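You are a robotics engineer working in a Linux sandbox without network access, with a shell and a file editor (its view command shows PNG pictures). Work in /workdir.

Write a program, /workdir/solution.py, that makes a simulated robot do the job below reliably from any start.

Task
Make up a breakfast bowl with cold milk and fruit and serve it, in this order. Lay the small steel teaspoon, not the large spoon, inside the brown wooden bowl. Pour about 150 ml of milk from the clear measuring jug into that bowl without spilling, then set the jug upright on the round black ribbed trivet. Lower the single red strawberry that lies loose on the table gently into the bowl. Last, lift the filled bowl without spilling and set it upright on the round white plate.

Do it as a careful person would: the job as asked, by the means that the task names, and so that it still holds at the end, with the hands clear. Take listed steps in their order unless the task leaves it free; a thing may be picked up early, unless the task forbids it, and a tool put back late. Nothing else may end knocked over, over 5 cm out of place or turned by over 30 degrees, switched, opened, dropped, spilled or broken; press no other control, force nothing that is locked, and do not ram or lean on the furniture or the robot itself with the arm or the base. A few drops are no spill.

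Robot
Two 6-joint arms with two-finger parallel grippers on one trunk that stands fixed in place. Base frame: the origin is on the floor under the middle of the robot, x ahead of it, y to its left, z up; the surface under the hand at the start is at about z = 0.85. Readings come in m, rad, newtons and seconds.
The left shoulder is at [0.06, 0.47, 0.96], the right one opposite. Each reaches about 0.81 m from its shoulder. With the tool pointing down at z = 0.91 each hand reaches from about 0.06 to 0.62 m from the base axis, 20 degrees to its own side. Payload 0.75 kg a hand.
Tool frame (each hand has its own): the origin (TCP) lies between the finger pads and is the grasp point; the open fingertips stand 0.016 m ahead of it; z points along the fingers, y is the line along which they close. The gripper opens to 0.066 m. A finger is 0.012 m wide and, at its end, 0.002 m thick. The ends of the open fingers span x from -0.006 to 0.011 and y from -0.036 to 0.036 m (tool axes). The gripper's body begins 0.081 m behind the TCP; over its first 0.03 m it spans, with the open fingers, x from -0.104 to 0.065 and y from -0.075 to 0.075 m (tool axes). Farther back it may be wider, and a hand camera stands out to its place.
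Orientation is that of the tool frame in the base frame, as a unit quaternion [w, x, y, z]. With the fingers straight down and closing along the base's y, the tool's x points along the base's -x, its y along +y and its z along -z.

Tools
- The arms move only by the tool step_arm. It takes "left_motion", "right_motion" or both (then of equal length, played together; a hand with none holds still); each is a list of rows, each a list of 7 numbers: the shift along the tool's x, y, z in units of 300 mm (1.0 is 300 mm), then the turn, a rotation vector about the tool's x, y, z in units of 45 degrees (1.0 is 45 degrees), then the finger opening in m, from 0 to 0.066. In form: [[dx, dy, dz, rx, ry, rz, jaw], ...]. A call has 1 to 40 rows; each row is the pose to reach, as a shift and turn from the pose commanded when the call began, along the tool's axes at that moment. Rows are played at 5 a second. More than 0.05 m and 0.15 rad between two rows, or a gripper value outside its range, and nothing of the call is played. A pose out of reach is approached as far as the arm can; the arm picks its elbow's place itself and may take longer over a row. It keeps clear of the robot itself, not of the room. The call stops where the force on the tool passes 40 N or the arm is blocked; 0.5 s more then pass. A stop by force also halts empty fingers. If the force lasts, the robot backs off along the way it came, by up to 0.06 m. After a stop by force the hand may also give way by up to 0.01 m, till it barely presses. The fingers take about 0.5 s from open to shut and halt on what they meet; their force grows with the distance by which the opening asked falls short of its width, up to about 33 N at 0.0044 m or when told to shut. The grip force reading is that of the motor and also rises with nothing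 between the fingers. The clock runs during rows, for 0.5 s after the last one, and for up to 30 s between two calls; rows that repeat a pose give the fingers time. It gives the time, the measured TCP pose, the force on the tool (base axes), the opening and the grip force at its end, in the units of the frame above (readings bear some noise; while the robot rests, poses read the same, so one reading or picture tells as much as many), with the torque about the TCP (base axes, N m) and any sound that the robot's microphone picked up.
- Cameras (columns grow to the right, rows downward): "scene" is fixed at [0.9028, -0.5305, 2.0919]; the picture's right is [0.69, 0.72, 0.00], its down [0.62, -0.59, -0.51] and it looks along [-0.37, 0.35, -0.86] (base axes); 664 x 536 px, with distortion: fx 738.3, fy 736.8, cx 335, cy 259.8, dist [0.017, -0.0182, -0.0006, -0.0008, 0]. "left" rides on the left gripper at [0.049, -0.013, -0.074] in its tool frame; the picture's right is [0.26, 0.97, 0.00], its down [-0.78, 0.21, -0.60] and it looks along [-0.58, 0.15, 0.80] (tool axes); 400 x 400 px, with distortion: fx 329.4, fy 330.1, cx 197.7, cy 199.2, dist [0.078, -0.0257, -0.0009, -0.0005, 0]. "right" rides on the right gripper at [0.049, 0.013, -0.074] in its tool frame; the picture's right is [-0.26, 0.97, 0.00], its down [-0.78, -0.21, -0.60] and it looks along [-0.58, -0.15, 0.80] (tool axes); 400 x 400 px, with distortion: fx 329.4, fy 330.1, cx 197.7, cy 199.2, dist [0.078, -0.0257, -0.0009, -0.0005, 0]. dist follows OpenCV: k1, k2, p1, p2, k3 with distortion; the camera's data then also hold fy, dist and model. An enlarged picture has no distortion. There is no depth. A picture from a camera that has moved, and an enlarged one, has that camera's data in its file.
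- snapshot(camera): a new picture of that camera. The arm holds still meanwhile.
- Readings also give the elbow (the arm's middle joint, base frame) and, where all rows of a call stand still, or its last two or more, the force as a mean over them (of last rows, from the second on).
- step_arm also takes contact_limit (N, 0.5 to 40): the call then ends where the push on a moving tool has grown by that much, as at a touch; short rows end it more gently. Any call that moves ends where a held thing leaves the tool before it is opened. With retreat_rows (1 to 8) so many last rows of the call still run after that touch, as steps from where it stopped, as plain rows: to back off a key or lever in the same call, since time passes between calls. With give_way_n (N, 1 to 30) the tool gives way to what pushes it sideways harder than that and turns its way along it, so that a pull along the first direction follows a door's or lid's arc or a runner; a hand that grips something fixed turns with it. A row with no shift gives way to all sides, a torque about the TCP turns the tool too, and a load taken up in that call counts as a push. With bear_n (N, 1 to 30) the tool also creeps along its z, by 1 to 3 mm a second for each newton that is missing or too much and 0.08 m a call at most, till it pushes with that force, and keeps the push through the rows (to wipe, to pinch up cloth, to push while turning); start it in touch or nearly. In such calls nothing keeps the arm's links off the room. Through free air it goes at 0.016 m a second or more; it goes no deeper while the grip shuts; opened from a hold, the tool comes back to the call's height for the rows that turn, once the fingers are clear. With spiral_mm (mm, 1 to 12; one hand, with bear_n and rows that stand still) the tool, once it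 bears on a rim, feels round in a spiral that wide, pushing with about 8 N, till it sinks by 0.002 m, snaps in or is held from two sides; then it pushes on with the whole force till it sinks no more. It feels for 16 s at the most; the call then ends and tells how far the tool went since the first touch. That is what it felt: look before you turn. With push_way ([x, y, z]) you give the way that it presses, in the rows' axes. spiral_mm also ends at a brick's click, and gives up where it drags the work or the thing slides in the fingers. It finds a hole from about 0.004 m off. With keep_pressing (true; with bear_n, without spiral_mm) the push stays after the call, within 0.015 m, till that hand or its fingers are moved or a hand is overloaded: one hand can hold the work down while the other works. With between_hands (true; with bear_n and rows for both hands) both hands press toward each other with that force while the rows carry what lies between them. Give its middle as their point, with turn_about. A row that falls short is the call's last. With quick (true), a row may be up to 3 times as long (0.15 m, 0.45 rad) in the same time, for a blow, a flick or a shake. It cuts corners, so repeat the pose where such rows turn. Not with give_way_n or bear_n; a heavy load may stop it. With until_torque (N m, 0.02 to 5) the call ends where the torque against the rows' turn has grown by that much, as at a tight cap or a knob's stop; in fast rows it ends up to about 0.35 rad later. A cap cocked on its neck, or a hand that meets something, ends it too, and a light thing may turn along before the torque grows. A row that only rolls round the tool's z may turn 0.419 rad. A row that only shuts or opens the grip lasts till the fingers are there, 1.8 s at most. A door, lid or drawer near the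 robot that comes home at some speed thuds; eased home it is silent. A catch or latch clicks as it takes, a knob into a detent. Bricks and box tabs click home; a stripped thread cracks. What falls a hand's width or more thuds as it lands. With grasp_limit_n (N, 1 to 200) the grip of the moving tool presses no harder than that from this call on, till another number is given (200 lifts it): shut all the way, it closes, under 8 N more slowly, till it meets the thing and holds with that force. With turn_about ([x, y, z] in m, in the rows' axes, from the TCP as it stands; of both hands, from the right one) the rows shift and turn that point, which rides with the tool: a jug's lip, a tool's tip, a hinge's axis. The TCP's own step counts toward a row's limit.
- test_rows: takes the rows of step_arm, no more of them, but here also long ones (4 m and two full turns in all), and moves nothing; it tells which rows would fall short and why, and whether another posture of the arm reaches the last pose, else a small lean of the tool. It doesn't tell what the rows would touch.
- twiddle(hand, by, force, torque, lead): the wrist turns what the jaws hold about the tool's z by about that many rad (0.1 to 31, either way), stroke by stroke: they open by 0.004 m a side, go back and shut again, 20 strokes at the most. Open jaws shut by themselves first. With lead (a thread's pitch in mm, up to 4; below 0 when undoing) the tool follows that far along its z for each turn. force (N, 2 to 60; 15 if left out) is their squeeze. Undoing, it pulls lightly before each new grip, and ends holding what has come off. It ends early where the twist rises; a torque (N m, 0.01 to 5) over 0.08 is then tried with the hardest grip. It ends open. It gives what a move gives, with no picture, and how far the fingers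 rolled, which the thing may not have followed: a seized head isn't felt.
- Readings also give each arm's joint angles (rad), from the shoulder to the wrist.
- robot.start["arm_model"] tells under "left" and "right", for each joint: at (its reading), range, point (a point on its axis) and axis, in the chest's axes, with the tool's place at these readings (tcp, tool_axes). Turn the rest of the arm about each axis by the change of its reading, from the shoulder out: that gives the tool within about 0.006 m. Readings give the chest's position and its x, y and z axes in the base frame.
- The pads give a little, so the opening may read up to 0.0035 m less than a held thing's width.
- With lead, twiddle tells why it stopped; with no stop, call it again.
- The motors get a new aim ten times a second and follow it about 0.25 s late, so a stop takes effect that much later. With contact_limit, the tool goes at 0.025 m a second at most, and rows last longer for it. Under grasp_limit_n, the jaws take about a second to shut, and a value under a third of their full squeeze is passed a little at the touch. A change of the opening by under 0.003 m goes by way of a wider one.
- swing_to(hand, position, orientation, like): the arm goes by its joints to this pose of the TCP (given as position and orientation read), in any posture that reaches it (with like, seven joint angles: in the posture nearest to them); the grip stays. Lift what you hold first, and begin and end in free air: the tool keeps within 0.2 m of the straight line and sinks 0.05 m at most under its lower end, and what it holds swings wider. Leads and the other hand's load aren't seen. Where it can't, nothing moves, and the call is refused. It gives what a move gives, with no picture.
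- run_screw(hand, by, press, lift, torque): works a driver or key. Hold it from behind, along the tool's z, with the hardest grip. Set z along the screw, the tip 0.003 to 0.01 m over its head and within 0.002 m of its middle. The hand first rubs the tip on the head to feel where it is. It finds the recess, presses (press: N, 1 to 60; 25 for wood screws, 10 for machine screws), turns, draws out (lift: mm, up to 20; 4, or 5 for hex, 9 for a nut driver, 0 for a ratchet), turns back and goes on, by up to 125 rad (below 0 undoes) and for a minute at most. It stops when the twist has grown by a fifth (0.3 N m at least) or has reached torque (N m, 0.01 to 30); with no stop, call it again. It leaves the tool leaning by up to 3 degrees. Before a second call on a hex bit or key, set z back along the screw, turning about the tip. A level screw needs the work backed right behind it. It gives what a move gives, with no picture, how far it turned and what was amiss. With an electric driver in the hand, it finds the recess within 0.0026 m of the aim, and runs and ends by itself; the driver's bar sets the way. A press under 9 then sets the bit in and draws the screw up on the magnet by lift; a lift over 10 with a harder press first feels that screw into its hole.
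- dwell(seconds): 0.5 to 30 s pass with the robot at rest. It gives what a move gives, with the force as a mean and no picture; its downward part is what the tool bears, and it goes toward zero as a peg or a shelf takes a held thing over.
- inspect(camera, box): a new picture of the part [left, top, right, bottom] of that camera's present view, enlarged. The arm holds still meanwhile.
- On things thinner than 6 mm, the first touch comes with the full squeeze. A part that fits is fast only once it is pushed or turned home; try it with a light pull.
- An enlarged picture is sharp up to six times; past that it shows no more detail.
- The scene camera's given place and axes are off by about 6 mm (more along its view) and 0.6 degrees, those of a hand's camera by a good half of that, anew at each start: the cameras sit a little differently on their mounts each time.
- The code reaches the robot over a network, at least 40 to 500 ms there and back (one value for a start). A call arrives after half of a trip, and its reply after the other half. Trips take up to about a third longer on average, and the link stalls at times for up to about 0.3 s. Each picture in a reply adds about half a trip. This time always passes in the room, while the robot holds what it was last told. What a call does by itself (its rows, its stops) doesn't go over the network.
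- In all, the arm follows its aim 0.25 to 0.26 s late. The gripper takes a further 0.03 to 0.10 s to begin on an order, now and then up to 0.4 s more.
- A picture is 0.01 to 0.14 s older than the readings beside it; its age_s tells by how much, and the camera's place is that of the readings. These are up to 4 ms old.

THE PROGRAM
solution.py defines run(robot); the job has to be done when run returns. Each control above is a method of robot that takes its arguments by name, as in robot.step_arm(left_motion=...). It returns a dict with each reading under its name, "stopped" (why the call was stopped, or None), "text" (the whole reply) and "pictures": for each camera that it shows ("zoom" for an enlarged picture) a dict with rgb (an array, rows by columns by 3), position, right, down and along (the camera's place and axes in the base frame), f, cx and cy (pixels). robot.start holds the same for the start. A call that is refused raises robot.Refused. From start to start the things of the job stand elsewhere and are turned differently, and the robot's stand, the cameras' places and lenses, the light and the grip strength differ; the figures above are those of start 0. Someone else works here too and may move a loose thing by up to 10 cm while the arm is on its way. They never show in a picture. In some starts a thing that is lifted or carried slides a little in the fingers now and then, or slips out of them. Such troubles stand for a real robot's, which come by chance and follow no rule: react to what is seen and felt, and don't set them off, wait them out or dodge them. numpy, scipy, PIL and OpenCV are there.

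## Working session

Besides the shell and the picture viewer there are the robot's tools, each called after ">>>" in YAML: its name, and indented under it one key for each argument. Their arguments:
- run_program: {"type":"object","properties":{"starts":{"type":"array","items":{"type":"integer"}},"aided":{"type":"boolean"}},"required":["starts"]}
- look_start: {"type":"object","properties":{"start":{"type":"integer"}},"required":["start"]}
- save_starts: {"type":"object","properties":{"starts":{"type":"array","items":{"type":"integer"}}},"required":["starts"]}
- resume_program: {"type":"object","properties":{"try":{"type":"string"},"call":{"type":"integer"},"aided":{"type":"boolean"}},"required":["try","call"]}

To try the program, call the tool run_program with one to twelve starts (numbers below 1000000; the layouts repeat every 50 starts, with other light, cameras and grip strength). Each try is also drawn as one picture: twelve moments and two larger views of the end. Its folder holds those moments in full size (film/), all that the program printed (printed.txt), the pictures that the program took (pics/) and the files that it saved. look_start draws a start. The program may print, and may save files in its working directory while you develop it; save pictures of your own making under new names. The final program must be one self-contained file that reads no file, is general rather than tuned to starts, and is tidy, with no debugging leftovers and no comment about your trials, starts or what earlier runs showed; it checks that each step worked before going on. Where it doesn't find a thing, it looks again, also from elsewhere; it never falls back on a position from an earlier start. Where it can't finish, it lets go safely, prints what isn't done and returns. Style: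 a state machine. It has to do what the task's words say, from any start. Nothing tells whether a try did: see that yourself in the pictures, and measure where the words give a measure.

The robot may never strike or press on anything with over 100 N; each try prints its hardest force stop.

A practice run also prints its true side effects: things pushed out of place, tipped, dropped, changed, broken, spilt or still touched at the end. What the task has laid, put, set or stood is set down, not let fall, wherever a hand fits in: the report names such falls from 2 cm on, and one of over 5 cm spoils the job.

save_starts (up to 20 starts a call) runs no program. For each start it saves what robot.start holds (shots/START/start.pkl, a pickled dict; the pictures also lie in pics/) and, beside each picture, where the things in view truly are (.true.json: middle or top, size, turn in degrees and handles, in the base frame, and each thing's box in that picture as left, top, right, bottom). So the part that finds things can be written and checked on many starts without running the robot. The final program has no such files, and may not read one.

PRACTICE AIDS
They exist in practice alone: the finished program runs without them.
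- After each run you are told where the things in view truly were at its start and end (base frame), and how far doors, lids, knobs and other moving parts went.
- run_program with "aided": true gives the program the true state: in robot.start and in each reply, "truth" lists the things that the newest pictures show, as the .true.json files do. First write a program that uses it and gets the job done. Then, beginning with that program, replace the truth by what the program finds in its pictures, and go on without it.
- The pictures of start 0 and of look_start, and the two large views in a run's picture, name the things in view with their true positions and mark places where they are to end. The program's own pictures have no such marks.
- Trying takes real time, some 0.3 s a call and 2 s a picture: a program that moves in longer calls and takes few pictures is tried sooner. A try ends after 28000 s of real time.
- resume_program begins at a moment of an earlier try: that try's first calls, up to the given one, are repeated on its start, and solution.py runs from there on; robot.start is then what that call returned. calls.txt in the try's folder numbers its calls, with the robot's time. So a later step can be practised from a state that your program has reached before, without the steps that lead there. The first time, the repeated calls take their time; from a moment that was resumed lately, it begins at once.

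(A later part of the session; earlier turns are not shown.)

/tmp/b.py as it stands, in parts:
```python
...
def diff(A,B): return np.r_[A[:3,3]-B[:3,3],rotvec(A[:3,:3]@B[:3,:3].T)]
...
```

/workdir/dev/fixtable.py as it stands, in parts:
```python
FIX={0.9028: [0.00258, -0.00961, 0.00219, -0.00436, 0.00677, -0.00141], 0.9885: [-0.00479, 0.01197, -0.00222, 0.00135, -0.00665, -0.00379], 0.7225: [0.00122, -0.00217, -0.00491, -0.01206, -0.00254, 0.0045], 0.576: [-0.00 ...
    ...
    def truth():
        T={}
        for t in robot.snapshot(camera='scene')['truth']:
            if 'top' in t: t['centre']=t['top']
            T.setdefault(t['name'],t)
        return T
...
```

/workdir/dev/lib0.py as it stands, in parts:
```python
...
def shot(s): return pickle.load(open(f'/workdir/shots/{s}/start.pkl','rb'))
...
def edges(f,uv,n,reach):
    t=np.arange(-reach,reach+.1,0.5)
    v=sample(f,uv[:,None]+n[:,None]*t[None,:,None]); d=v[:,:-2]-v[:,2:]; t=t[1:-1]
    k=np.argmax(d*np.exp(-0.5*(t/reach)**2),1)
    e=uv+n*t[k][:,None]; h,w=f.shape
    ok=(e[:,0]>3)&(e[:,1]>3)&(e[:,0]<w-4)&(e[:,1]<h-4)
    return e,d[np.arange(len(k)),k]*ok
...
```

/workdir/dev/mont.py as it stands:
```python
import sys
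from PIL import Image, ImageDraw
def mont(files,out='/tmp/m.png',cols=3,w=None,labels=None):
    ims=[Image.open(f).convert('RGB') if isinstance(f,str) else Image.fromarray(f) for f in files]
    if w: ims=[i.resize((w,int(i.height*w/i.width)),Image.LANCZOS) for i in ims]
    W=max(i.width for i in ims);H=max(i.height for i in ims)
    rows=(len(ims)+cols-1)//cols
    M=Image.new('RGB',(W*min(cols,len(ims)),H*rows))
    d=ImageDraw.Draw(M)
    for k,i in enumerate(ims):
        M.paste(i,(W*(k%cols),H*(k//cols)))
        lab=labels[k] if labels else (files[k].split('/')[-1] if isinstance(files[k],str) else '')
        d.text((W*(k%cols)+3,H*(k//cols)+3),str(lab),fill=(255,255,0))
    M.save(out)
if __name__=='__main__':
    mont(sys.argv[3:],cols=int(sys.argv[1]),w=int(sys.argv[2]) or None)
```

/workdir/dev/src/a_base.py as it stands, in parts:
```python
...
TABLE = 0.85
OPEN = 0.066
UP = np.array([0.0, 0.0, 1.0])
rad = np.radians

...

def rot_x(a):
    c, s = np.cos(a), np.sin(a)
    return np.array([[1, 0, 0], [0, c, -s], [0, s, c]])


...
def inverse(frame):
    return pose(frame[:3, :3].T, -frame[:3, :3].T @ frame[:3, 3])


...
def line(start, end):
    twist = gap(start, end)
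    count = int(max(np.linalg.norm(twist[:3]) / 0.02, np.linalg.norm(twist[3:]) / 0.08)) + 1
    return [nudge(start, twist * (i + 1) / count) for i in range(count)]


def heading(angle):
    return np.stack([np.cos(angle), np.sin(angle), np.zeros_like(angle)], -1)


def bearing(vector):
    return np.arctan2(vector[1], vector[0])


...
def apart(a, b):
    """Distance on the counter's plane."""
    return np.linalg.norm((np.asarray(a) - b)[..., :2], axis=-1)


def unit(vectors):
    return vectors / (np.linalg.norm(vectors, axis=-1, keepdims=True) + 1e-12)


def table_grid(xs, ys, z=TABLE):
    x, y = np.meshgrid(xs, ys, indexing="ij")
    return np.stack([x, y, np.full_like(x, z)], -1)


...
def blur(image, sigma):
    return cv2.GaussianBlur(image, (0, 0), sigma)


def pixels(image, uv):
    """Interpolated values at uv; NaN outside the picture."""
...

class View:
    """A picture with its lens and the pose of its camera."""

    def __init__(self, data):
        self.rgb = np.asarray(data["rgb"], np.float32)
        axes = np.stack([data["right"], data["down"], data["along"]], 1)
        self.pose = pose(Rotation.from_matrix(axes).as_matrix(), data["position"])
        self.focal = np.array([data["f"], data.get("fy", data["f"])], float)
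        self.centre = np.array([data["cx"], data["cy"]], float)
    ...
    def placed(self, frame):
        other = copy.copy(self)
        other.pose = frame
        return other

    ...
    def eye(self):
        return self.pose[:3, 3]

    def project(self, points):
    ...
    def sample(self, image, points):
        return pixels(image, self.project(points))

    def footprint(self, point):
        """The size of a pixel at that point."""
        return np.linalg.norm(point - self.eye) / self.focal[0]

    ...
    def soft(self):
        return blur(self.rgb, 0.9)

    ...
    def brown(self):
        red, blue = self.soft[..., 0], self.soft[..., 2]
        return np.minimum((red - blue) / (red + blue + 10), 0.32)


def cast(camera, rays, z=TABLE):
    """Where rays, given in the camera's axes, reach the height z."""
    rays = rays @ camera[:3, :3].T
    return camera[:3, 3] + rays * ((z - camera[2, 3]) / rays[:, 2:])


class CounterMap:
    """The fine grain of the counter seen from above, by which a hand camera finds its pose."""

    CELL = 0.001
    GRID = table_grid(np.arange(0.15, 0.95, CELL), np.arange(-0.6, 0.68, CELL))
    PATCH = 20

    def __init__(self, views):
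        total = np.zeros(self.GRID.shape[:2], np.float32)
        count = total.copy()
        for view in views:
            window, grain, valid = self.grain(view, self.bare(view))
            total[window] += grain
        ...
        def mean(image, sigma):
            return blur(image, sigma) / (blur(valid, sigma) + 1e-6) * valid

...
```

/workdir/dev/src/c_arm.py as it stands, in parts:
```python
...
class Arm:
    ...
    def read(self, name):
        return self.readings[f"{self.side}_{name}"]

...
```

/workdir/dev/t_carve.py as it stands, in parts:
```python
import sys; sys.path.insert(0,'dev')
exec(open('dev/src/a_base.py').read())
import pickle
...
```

View /tmp/m.png

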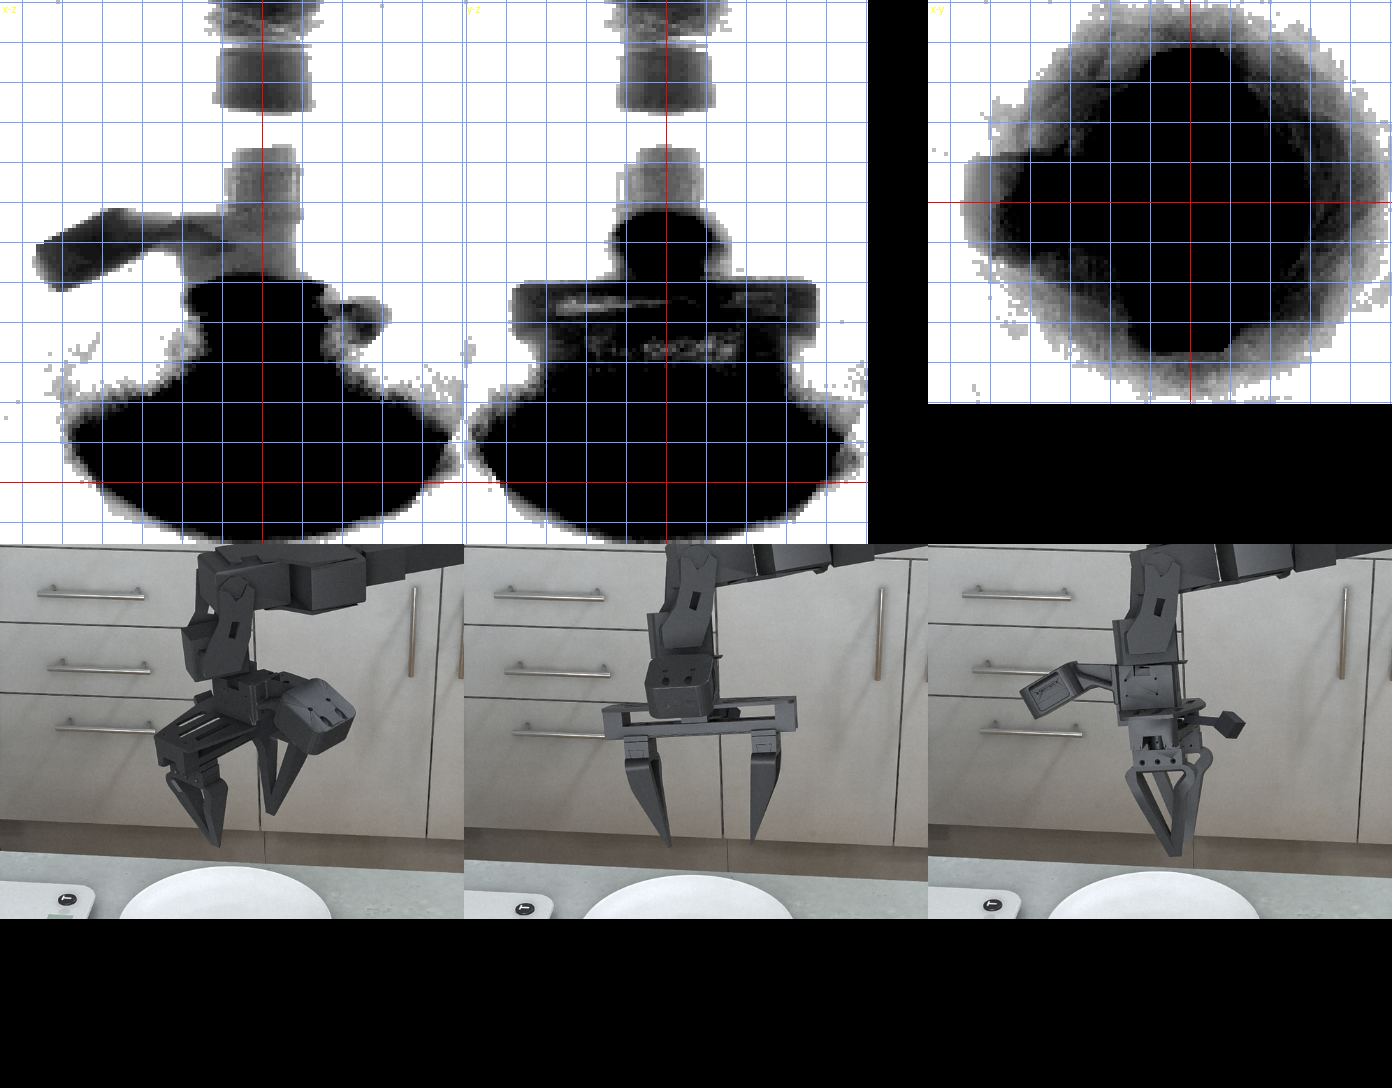

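```bash
cd /workdir && mkdir -p dev/old && cp dev/src/*.py dev/old/ && python3 - <<'E'
import re
s=open('dev/src/a_base.py').read()
i=s.index('def rot_x(a):'); j=s.index('def heading(angle):')
s=s[:i]+'''# Frames are 4 x 4 matrices, twists a shift and a rotation vector; all may come in stacks.

def pose(axes, place=(0, 0, 0)):
    frame = np.zeros(np.broadcast_shapes(np.shape(axes)[:-2], np.shape(place)[:-1]) + (4, 4))
    frame[..., :3, :3], frame[..., :3, 3], frame[..., 3, 3] = axes, place, 1
    return frame


def rotation(vector):
    return Rotation.from_rotvec(np.reshape(vector, (-1, 3))).as_matrix().reshape(np.shape(vector) + (3,))


def turn(axis, angle):
    return pose(rotation(np.multiply.outer(angle, axis)))


def shift(vector, times=1.0):
    return pose(np.eye(3), np.multiply.outer(times, vector))


def combine(*stacks):
    """Every product of one frame from each stack."""
    frames = np.eye(4)[None]
    for stack in stacks:
        frames = (frames[:, None] @ np.reshape(stack, (-1, 4, 4))).reshape(-1, 4, 4)
    return frames


def origin(frame):
    return frame[..., :3, 3]


def apply(frame, points):
    if np.ndim(points) == 1:
        return frame[..., :3, :3] @ points + origin(frame)
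    return points @ np.swapaxes(frame[..., :3, :3], -1, -2) + origin(frame)[..., None, :]


def nudge(frame, twist):
    """Shifts a frame and turns it about its own origin, both in base axes."""
    return pose(rotation(twist[..., 3:]) @ frame[..., :3, :3], origin(frame) + twist[..., :3])


def gap(start, end):
    """The twist that nudges start onto end."""
    spin = end[..., :3, :3] @ np.swapaxes(start[..., :3, :3], -1, -2)
    spin = Rotation.from_matrix(spin.reshape(-1, 3, 3)).as_rotvec().reshape(spin.shape[:-1])
    return np.concatenate([origin(end) - origin(start), spin], -1)


def line(*frames):
    """Closely spaced frames on straight lines from the first frame through the others."""
    parts = []
    for start, end in zip(frames, frames[1:]):
        twist = gap(start, end)
        count = int(max(norm(twist[:3]) / 0.02, norm(twist[3:]) / 0.1)) + 1
        parts.append(nudge(start, np.outer(np.arange(1, count + 1) / count, twist)))
    return np.concatenate(parts)


'''+s[j:]
s=s.replace("UP = np.array([0.0, 0.0, 1.0])\nrad = np.radians","X, Y, Z = np.eye(3)\nrad, norm, inverse = np.radians, np.linalg.norm, np.linalg.inv")
s=s.replace("np.arctan2(vector[1], vector[0])","np.arctan2(vector[..., 1], vector[..., 0])").replace("np.linalg.norm(","norm(")
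s=s.replace('''        return np.minimum((red - blue) / (red + blue + 10), 0.32)
''','''        return np.minimum((red - blue) / (red + blue + 10), 0.32)

    @cached_property
    def red(self):
        return np.clip(self.soft @ np.float32([1, -2.5, 1]) / (self.soft[..., 0] + 30), 0.2, 0.5)

    @cached_property
    def green(self):
        return self.soft[..., 1] / (self.soft[..., ::2].max(2) + 10)

    @cached_property
    def slants(self):
        return slant_field(self.bright, 0.008)

    def alignment(self, curves):
        """How well the picture's edges run along these curves, piece by piece, from -1 to 1."""
        uv = self.project(curves)
        slant = 2 * bearing(np.diff(uv, axis=-2))
        seen = np.nan_to_num(pixels(self.slants, (uv[..., 1:, :] + uv[..., :-1, :]) / 2))
        return seen[..., 0] * np.cos(slant) + seen[..., 1] * np.sin(slant)
''')
s=s.replace('''class View:''','''def slant_field(image, faint):
    """Cosine and sine of twice each edge's direction, fading out for slopes below faint."""
    down, across = np.nan_to_num(np.gradient(image))
    field = np.dstack([down ** 2 - across ** 2, -2 * down * across])
    return blur(field / (down ** 2 + across ** 2 + faint ** 2)[..., None], 0.8)


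class View:''')
open('dev/src/a_base.py','w').write(s)
E
cat > dev/env.py <<'E'
import sys,pickle,time,json,glob; sys.path.insert(0,'/workdir/dev')
for _f in sorted(glob.glob('/workdir/dev/src/*.py')): exec(compile(open(_f).read(),_f,'exec'))
from mont import mont
from lib0 import shot,truth
S12=[0,1,2,3,5,6,7,10,15,29,31,36]
exec(open('/workdir/dev/fixtable.py').readline())
def zooms(s,fix=True):
    d=pickle.load(open(f'/workdir/runs/006_start{s}/zooms.pkl','rb')); sc=View(d['start']['pictures']['scene'])
    cam=nudge(sc.pose,np.array(FIX[float(sc.eye[0])])) if fix else sc.pose
    return sc.placed(cam),{k:View(v).placed(cam) for k,v in d['zoom'].items()}
def tframe(t,z=TABLE):
    F=shift(np.r_[t['centre'][:2],z])@turn(Z,rad(t['yaw']))
    return F@shift(X,-.0145) if t['name']=='measuring jug' else F
def draw(v,curves,S=1,crop=None,r=1):
    im=cv2.resize(v.rgb.astype(np.uint8),None,fx=S,fy=S,interpolation=cv2.INTER_CUBIC); U=[]
    for P,col in curves:
        uv=(v.project(np.reshape(P,(-1,3)))+.5)*S-.5; U.append(uv)
        for u in uv: cv2.circle(im,tuple(int(x) for x in np.clip(np.round(u),-9999,9999)),r,col,-1)
    if crop is not None:
        U=np.concatenate(U); c=(U.min(0)+U.max(0))/2; h=int((U.max(0)-U.min(0)).max()/2+crop); h=min(h,600)
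        im=cv2.getRectSubPix(im,(2*h,2*h),(float(c[0]),float(c[1])))
    return im
def LOG(*a): print(*a)
E
cat > dev/t_sp.py <<'E'
exec(open('/workdir/dev/env.py').read())
ims=[];lab=[]
for s in S12:
    sc,Zs=zooms(s); F=tframe(truth(s)['teaspoon']); v=Zs['teaspoon']
    g=table_grid(np.arange(-.08,.08,.0002),np.arange(-.025,.025,.0002),0.0).transpose(1,0,2)
    im=np.nan_to_num(v.sample(v.rgb,apply(F,g))).astype(np.uint8).copy()
    for k in range(0,800,50): cv2.line(im,(k,0),(k,250),(0,120,255)) if k%100==0 else None
    for k in range(25,250,50): cv2.line(im,(0,k),(800,k),(0,120,255))
    e=apply(inverse(F),v.eye); ims.append(im); lab.append(f'{s} slope {e[0]/e[2]:.2f} {e[1]/e[2]:.2f}')
mont(ims,cols=2,labels=lab)
E
python3 dev/t_sp.py
```

```text
(no output)
```

View /tmp/m.png

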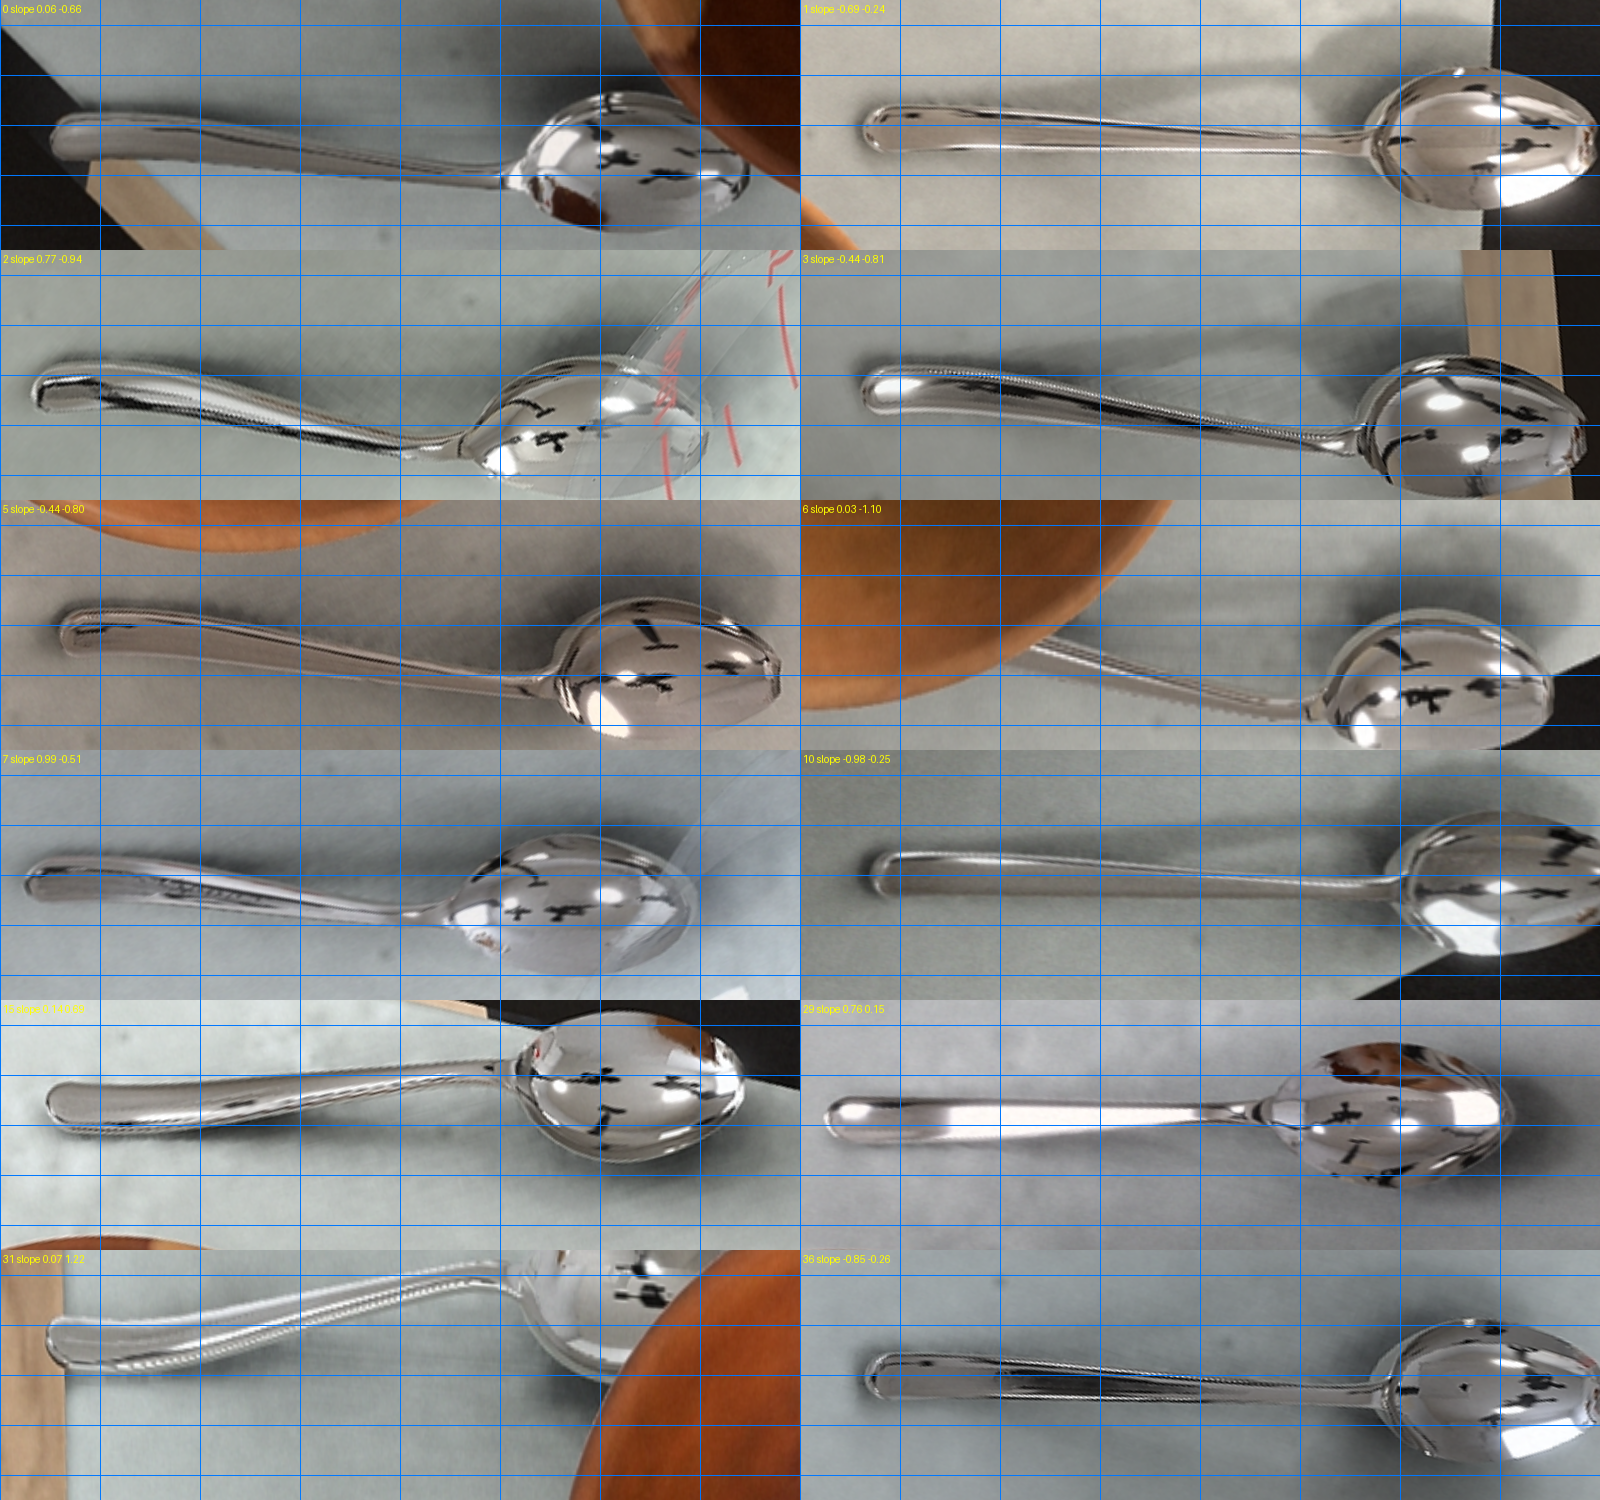

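```bash
cd /workdir && cat > dev/src/b_things.py <<'E'


# ---------------------------------------------------------------- the things and how they are found

def ring(radius, height, count=24):
    return radius * heading(np.arange(count) * 2 * np.pi / count) + height * Z


def counter_grid(cell):
    """Places all over the part of the counter that the arms can reach."""
    return table_grid(np.arange(0.17, 0.85, cell), np.arange(-0.5, 0.52, cell))


def peaks(scores, places, count, spacing):
    """Indices of the best scores, some way apart from each other."""
    scores, found = scores.ravel(), []
    for _ in range(count):
        found.append(np.argmax(scores))
        scores = np.where(apart(places, places[found[-1]]) < spacing, -np.inf, scores)
    return found


class Thing:
    """A thing of the job. Its frame has its origin under its middle, on what it stands on."""

    name = ""
    SURE = 0.3

    def __init__(self):
        self.frame = None

    @property
    def place(self):
        return origin(self.frame)


class RoundThing(Thing):
    """A thing found by the outline of its PROFILE (radius, height) in one measure of colour."""

    PROFILE = COLOUR = None
    STEP = 0.05
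    AROUND = ring(1, 0, 40)

    def outline(self, view, places):
        radius, height = np.transpose(self.PROFILE)
        toward = view.eye - places
        slope = toward @ self.AROUND.T / toward[:, 2:]
        outer = np.argmax((radius - height * slope[..., None]) / (toward[:, 2:, None] - height), -1)
        return places[:, None] + radius[outer, None] * self.AROUND + height[outer, None] * Z

    def score(self, view, places, width):
        points, image = self.outline(view, places), getattr(view, self.COLOUR)
        step = view.sample(image, points - width * self.AROUND) - view.sample(image, points + width * self.AROUND)
        return np.nan_to_num(np.maximum(step / (np.abs(step) + self.STEP), -0.1)).mean(1)

    def candidates(self, view):
        places = counter_grid(0.006).reshape(-1, 3)
        return shift(places[peaks(self.score(view, places, 0.005), places, 3, 0.04)])

    def fit(self, view, frame):
        """The frame that fits the picture best near the given one, and how sure that is."""
        place, least = origin(frame), 1.5 * view.footprint(origin(frame))
        for cell, count in ((0.003, 8), (0.001, 4), (0.0003, 4)):
            steps = np.arange(-count, count + 1) * cell
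            places = place + table_grid(steps, steps, 0).reshape(-1, 3)
            scores = self.score(view, places, max(1.3 * cell, least, 0.001))
            place = places[np.argmax(scores)]
        return pose(frame[:3, :3], place), scores.max()


class Bowl(RoundThing):
    name = "wooden bowl"
    PROFILE = [(0.0764, 0.063), (0.076, 0.058), (0.0723, 0.045), (0.066, 0.03), (0.0568, 0.018),
               (0.0463, 0.008), (0.033, 0)]
    COLOUR = "brown"


class Plate(RoundThing):
    name = "plate"
    PROFILE = [(0.0997, 0.021)]
    COLOUR = "white"
    TOP = 0.009


class Trivet(RoundThing):
    name = "trivet"
    PROFILE = [(0.0899, 0.0175), (0.0896, 0.0128)]
    COLOUR = "dark"
    STEP = 0.12
    TOP = 0.018


class Strawberry(RoundThing):
    """Its x axis points from the leaves to the tip."""

    name = "strawberry"
    PROFILE = [(0.011, 0.004), (0.016, 0.015), (0.011, 0.026)]
    COLOUR = "red"
    MIDDLE = 0.015 * Z

    def fit(self, view, frame):
        middle, cell = origin(frame) + self.MIDDLE, 0.0005
        steps = np.arange(-0.05, 0.05, cell)
        grid = middle + table_grid(steps, steps, 0)
        flesh, leaves = view.sample(view.red, grid) > 0.3, view.sample(view.green, grid) > 1.12
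        blob = cv2.morphologyEx((flesh | leaves).astype(np.uint8), cv2.MORPH_CLOSE, np.ones((9, 9)))
        blob = cv2.morphologyEx(blob, cv2.MORPH_OPEN, cv2.getStructuringElement(cv2.MORPH_ELLIPSE, (15, 15)))
        labels = cv2.connectedComponents(blob)[1]
        blob = labels == 1 + np.argmax(np.bincount(labels[flesh], minlength=2)[1:])
        if (blob & flesh).sum() < 300:
            return frame, 0
        slope = (view.eye - middle)[:2] / (view.eye - middle)[2]
        spread = np.cov(grid[blob][:, :2].T) - np.outer(slope, slope) * (0.015 / 2) ** 2
        along = np.linalg.eigh(spread)[1][:, 1]
        if (blob & leaves).sum() > 150:
            away = (grid[blob].mean(0) - grid[blob & leaves].mean(0))[:2]
            along *= np.sign(along @ away)
        share = blob.sum() * cell ** 2 / (np.pi * 0.0167 ** 2 * np.hypot(1, norm(slope)))
        return shift(grid[blob].mean(0) - self.MIDDLE) @ turn(Z, bearing(along)), 1 - 2.5 * abs(share - 1)


class Jug(RoundThing):
    """Found by the milk in it. Its x axis points from the spout to the handle."""

    name = "jug"
    COLOUR = "white"
    LIP = np.array([-0.072, 0, 0.143])
    HANDLE = np.array([(0.063, 0, 0.1355), (0.072, 0, 0.1355), (0.081, 0, 0.1355), (0.089, 0, 0.133),
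                       (0.094, 0, 0.127)] + [(0.0955, 0, z) for z in np.arange(0.12, 0.035, -0.007)])
    SCALE = np.array([(0.051 + 0.062 * z) * heading(rad(-a)) + z * Z
                      for z in np.arange(0.036, 0.126, 0.0007) for a in np.arange(57, 108)])

    def __init__(self):
        super().__init__()
        self.PROFILE = [(0.0485, 0.004), (0.05, 0.035)]

    def heading_scores(self, view, place, yaws):
        """How well the handle, the spout and the red scale are seen with the jug so turned."""
        frames = shift(place) @ turn(Z, yaws)
        along = unit(np.gradient(self.HANDLE, axis=0))
        thin = np.cross(along, Y)
        side = np.cross(along, apply(inverse(frames), view.eye)[:, None] - self.HANDLE)
        side = unit(np.stack([0.005 * (side * thin).sum(-1), 0.01 * side[..., 1]], -1))
        side = 0.005 * side[..., :1] * thin + 0.01 * side[..., 1:] * Y
        handle = sum(view.alignment(apply(frames, self.HANDLE + sign * side)).mean(1) for sign in (1, -1)) / 2
        angles = rad(np.arange(-26, 27, 4))
        spout = -heading(angles) * (0.06 + 0.0125 * np.exp(-(angles / rad(17)) ** 2))[:, None] + 0.144 * Z
        tint = (view.soft[..., 0] - view.soft[..., 1]) / (view.soft[..., 0] + 60)
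        marks = np.clip(tint - cv2.morphologyEx(tint, cv2.MORPH_OPEN, np.ones((11, 11))) - 0.02, 0, 0.04) / 0.04
        scale = np.nan_to_num(view.sample(marks, apply(frames, self.SCALE))).mean(1)
        return handle, view.alignment(apply(frames, spout)).mean(1), scale


class Teaspoon(Thing):
    """Found by the run of its edges. Its x axis points from the handle to the scoop."""

    name = "teaspoon"
    SIDE = np.array([(-70, 0, 2.8), (-68, 3.3, 2.6), (-63, 4.7, 2), (-52, 4.8, 2.3), (-41, 4.6, 3.3),
                     (-30, 4.2, 5), (-20, 3.8, 6.8), (-10, 3.2, 8.7), (0, 2.7, 10.5), (10, 2.3, 11.9),
                     (21, 2.4, 12), (25, 7, 10.5), (30, 11, 9.6), (38, 13.8, 9), (46, 14.5, 9),
                     (54, 13.3, 9), (62, 10, 9.2), (67, 5.5, 9.4), (69.5, 0, 9.5)]) / 1000
    OUTLINE = np.r_[SIDE, SIDE[-2::-1] * (1, -1, 1)]
    SURE = 0.45

    def candidates(self, view):
        cell, border = 0.002, 45
        places = counter_grid(cell)
        flat = view.sample(view.bright, counter_grid(cell / 2) + 0.007 * Z)
        field = blur(slant_field(flat.T, 0.02), 1.0).transpose(2, 1, 0)[:, ::2, ::2]
        field = np.pad(field, ((0, 0), (border, border), (border, border)))
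        yaws, (rows, columns) = rad(np.arange(0, 360, 4)), places.shape[:2]
        scores = np.zeros((len(yaws), 2, rows, columns), np.float32)
        for score, curve in zip(scores, apply(turn(Z, yaws), self.OUTLINE)):
            slants = np.float32(2 * bearing(np.diff(curve, axis=0)))
            cells = np.round((curve[1:] + curve[:-1]) / 2 / cell).astype(int) + border
            for (i, j, _), slant, scoop in zip(cells, slants, self.OUTLINE[:, 0] > 0.022):
                seen = field[:, i:i + rows, j:j + columns]
                score[int(scoop)] += seen[0] * np.cos(slant) + seen[1] * np.sin(slant)
        scores, places = (scores.sum(1) + 2 * scores.min(1)).reshape(len(yaws), -1), places.reshape(-1, 3)
        best = peaks(scores.max(0), places, 4, 0.015)
        return shift(places[best]) @ turn(Z, yaws[scores.argmax(0)[best]])

    def fit(self, view, frame):
        for cell, count in ((0.0012, 9), (0.0004, 4)):
            steps = np.arange(-count, count + 1) * cell
            frames = combine(shift(origin(frame) + table_grid(steps, steps, 0)), turn(Z, steps / 0.07),
                             pose(frame[:3, :3]))
            scores = view.alignment(apply(frames, self.OUTLINE)).mean(1)
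            frame = frames[np.argmax(scores)]
        return frame, scores.max()
E
cat > dev/t_find.py <<'E'
exec(open('/workdir/dev/env.py').read())
K={'teaspoon':Teaspoon,'wooden bowl':Bowl,'measuring jug':Jug,'trivet':Trivet,'strawberry':Strawberry,'side plate':Plate}
names=[n for n in K if len(sys.argv)<3 or sys.argv[2] in n]
if sys.argv[1]=='fit':
  ZZ={s:zooms(s) for s in S12}
  for n in names:
    out=[];t0=time.time()
    for s in S12:
        sc,Zs=ZZ[s]; F=tframe(truth(s)[n]); th=K[n]()
        G,q=th.fit(Zs[n],nudge(F,np.array([.005,-.004,0,0,0,.06]))); e=gap(F,G); e[:3]=e[:3]@F[:3,:3]
        bad=max(th.fit(Zs[n],nudge(F,np.r_[.06*heading(a),0,0,.06]))[1] for a in np.arange(4)*1.57+.4)
        out.append('%d: %.1f %.1f %.0f q%.2f/%.2f'%(s,e[0]*1e3,e[1]*1e3,np.degrees(e[5]),q,bad))
    print(n,'%.2fs'%((time.time()-t0)/60),' | '.join(out))
else:
  for n in names:
    out=[];t0=time.time()
    for s in range(50):
        v=View(shot(s)['pictures']['scene']); F=tframe(truth(s)[n]); C=K[n]().candidates(v)
        ok=[i for i,c in enumerate(C) if apart(origin(c),origin(F))<.04 and (n!='teaspoon' or abs(gap(c,F)[5])<.2)]
        if not ok or ok[0]: out.append((s,ok))
    print(n,'%.2fs'%((time.time()-t0)/50),out)
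E
python3 dev/t_find.py fit; python3 dev/t_find.py cand
```

```text
teaspoon 0.04s 0: 1.0 1.3 0 q0.72/0.28 | 1: 3.8 1.0 -0 q0.64/0.20 | 2: -0.3 1.6 1 q0.61/0.33 | 3: 4.0 2.5 1 q0.63/0.34 | 5: -0.1 1.6 2 q0.60/0.32 | 6: 0.7 2.5 0 q0.59/0.38 | 7: -2.1 0.7 1 q0.65/0.32 | 10: 4.2 -0.5 -0 q0.67/0.32 | 15: 1.3 -2.0 -0 q0.72/0.34 | 29: -0.8 -0.6 0 q0.69/0.37 | 31: -0.7 -4.0 -1 q0.64/0.24 | 36: 2.9 0.8 -0 q0.57/0.15
wooden bowl 0.01s 0: -0.3 0.6 3 q0.80/0.11 | 1: 0.0 0.3 3 q0.81/0.07 | 2: -0.7 0.4 3 q0.78/0.07 | 3: 0.3 -0.0 3 q0.80/0.10 | 5: 0.4 -0.0 3 q0.78/0.08 | 6: 0.0 0.7 3 q0.77/0.08 | 7: 0.2 0.4 3 q0.79/0.12 | 10: 0.3 -0.0 3 q0.77/0.10 | 15: 0.3 -0.0 3 q0.79/0.09 | 29: -0.4 -0.7 3 q0.77/0.09 | 31: 0.0 0.0 3 q0.79/0.10 | 36: 0.1 -0.3 3 q0.83/0.08
measuring jug 0.01s 0: 2.4 1.0 3 q0.71/0.23 | 1: 0.2 -2.1 3 q0.72/0.21 | 2: -4.7 -2.0 3 q0.56/0.21 | 3: -3.6 -0.3 3 q0.67/0.15 | 5: -1.7 -0.2 3 q0.64/0.14 | 6: 1.5 -0.8 3 q0.60/0.31 | 7: -4.0 1.5 3 q0.57/0.19 | 10: 0.1 -6.0 3 q0.59/0.36 | 15: -2.3 -2.0 3 q0.74/0.23 | 29: -7.9 -1.4 3 q0.62/0.31 | 31: -1.2 -3.2 3 q0.64/0.20 | 36: 0.9 -2.6 3 q0.71/0.29
trivet 0.01s 0: -0.0 0.3 3 q0.64/0.26 | 1: -0.3 0.4 3 q0.77/0.19 | 2: 0.7 0.9 3 q0.72/0.17 | 3: -0.6 0.0 3 q0.75/0.15 | 5: 0.2 0.4 3 q0.65/0.19 | 6: 0.0 0.0 3 q0.73/0.19 | 7: 0.6 -1.2 3 q0.72/0.17 | 10: -3.1 -2.7 3 q0.45/0.25 | 15: -0.4 -0.0 3 q0.70/0.25 | 29: 3.9 1.9 3 q0.49/0.23 | 31: 0.0 0.0 3 q0.76/0.19 | 36: -0.5 0.2 3 q0.72/0.27
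strawberry 0.01s 0: 3.7 -1.4 -158 q0.55/-0.55 | 1: 3.8 -0.7 -1 q0.86/-0.41 | 2: 2.9 -0.5 33 q0.97/-0.42 | 3: 5.4 0.4 137 q0.75/-0.31 | 5: 3.3 -0.3 29 q0.96/-0.47 | 6: 4.1 -2.3 167 q0.94/-0.27 | 7: 5.0 -2.3 146 q0.85/-0.27 | 10: 6.9 -1.1 128 q0.73/-0.38 | 15: 4.5 -0.5 0 q0.76/-0.18 | 29: 1.7 -1.4 16 q0.91/-0.56 | 31: 4.8 -0.1 139 q0.69/-0.37 | 36: 3.6 -1.3 -2 q0.93/-0.39
side plate 0.01s 0: -0.2 -0.4 3 q0.90/0.14 | 1: 1.1 -0.3 3 q0.89/0.14 | 2: -1.2 0.8 3 q0.84/0.16 | 3: 0.3 -1.3 3 q0.89/0.15 | 5: 0.6 0.3 3 q0.88/0.16 | 6: 1.0 -1.0 3 q0.87/0.17 | 7: -0.5 -1.0 3 q0.88/0.12 | 10: -0.2 1.1 3 q0.87/0.10 | 15: -0.3 -0.4 3 q0.90/0.13 | 29: 0.5 -0.5 3 q0.88/0.10 | 31: -0.1 1.3 3 q0.88/0.16 | 36: -0.7 -0.4 3 q0.89/0.12
teaspoon 0.92s [(0, []), (2, []), (3, []), (4, []), (5, []), (6, []), (7, []), (8, []), (9, []), (10, []), (11, []), (12, []), (13, []), (14, []), (15, []), (16, []), (17, []), (18, []), (19, []), (20, [3]), (21, []), (22, []), (23, []), (24, []), (25, [3]), (27, []), (28, []), (29, [3]), (30, []), (31, []), (32, []), (33, []), (34, []), (35, []), (36, []), (37, []), (38, []), (39, []), (40, []), (41, []), (42, []), (43, []), (45, []), (46, []), (48, []), (49, [])]
wooden bowl 0.25s []
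measuring jug 0.22s []
trivet 0.21s []
strawberry 0.22s []
side plate 0.21s []
```

```bash
cd /workdir && cat > dev/t_sb.py <<'E'
exec(open('/workdir/dev/env.py').read())
ims=[];lab=[]
for s in S12:
    sc,Zs=zooms(s); F=tframe(truth(s)['strawberry']); v=Zs['strawberry']
    g=table_grid(np.arange(-.035,.035,.00025),np.arange(-.03,.03,.00025),0.015).transpose(1,0,2)
    im=np.nan_to_num(v.sample(v.rgb,apply(F,g))).astype(np.uint8).copy()
    for k in range(60,280,80): cv2.line(im,(k,0),(k,250),(0,120,255))
    for k in range(40,250,80): cv2.line(im,(0,k),(800,k),(0,120,255))
    e=apply(inverse(F),v.eye); ims.append(im); lab.append(f'{s} slope {e[0]/e[2]:.2f} {e[1]/e[2]:.2f}')
for s in (0,2,3,4,5,6):
    v=View(shot(s)['pictures']['scene']); F=tframe(truth(s)['teaspoon']); C=Teaspoon().candidates(v)
    ims.append(cv2.resize(draw(v,[(apply(C,Teaspoon.OUTLINE),(255,0,0)),(apply(F,Teaspoon.OUTLINE[::18]),(0,255,0))],2,30),(280,280),interpolation=cv2.INTER_AREA)); lab.append(s)
mont(ims,cols=6,labels=lab)
E
python3 dev/t_sb.py
```

```text
(no output)
```

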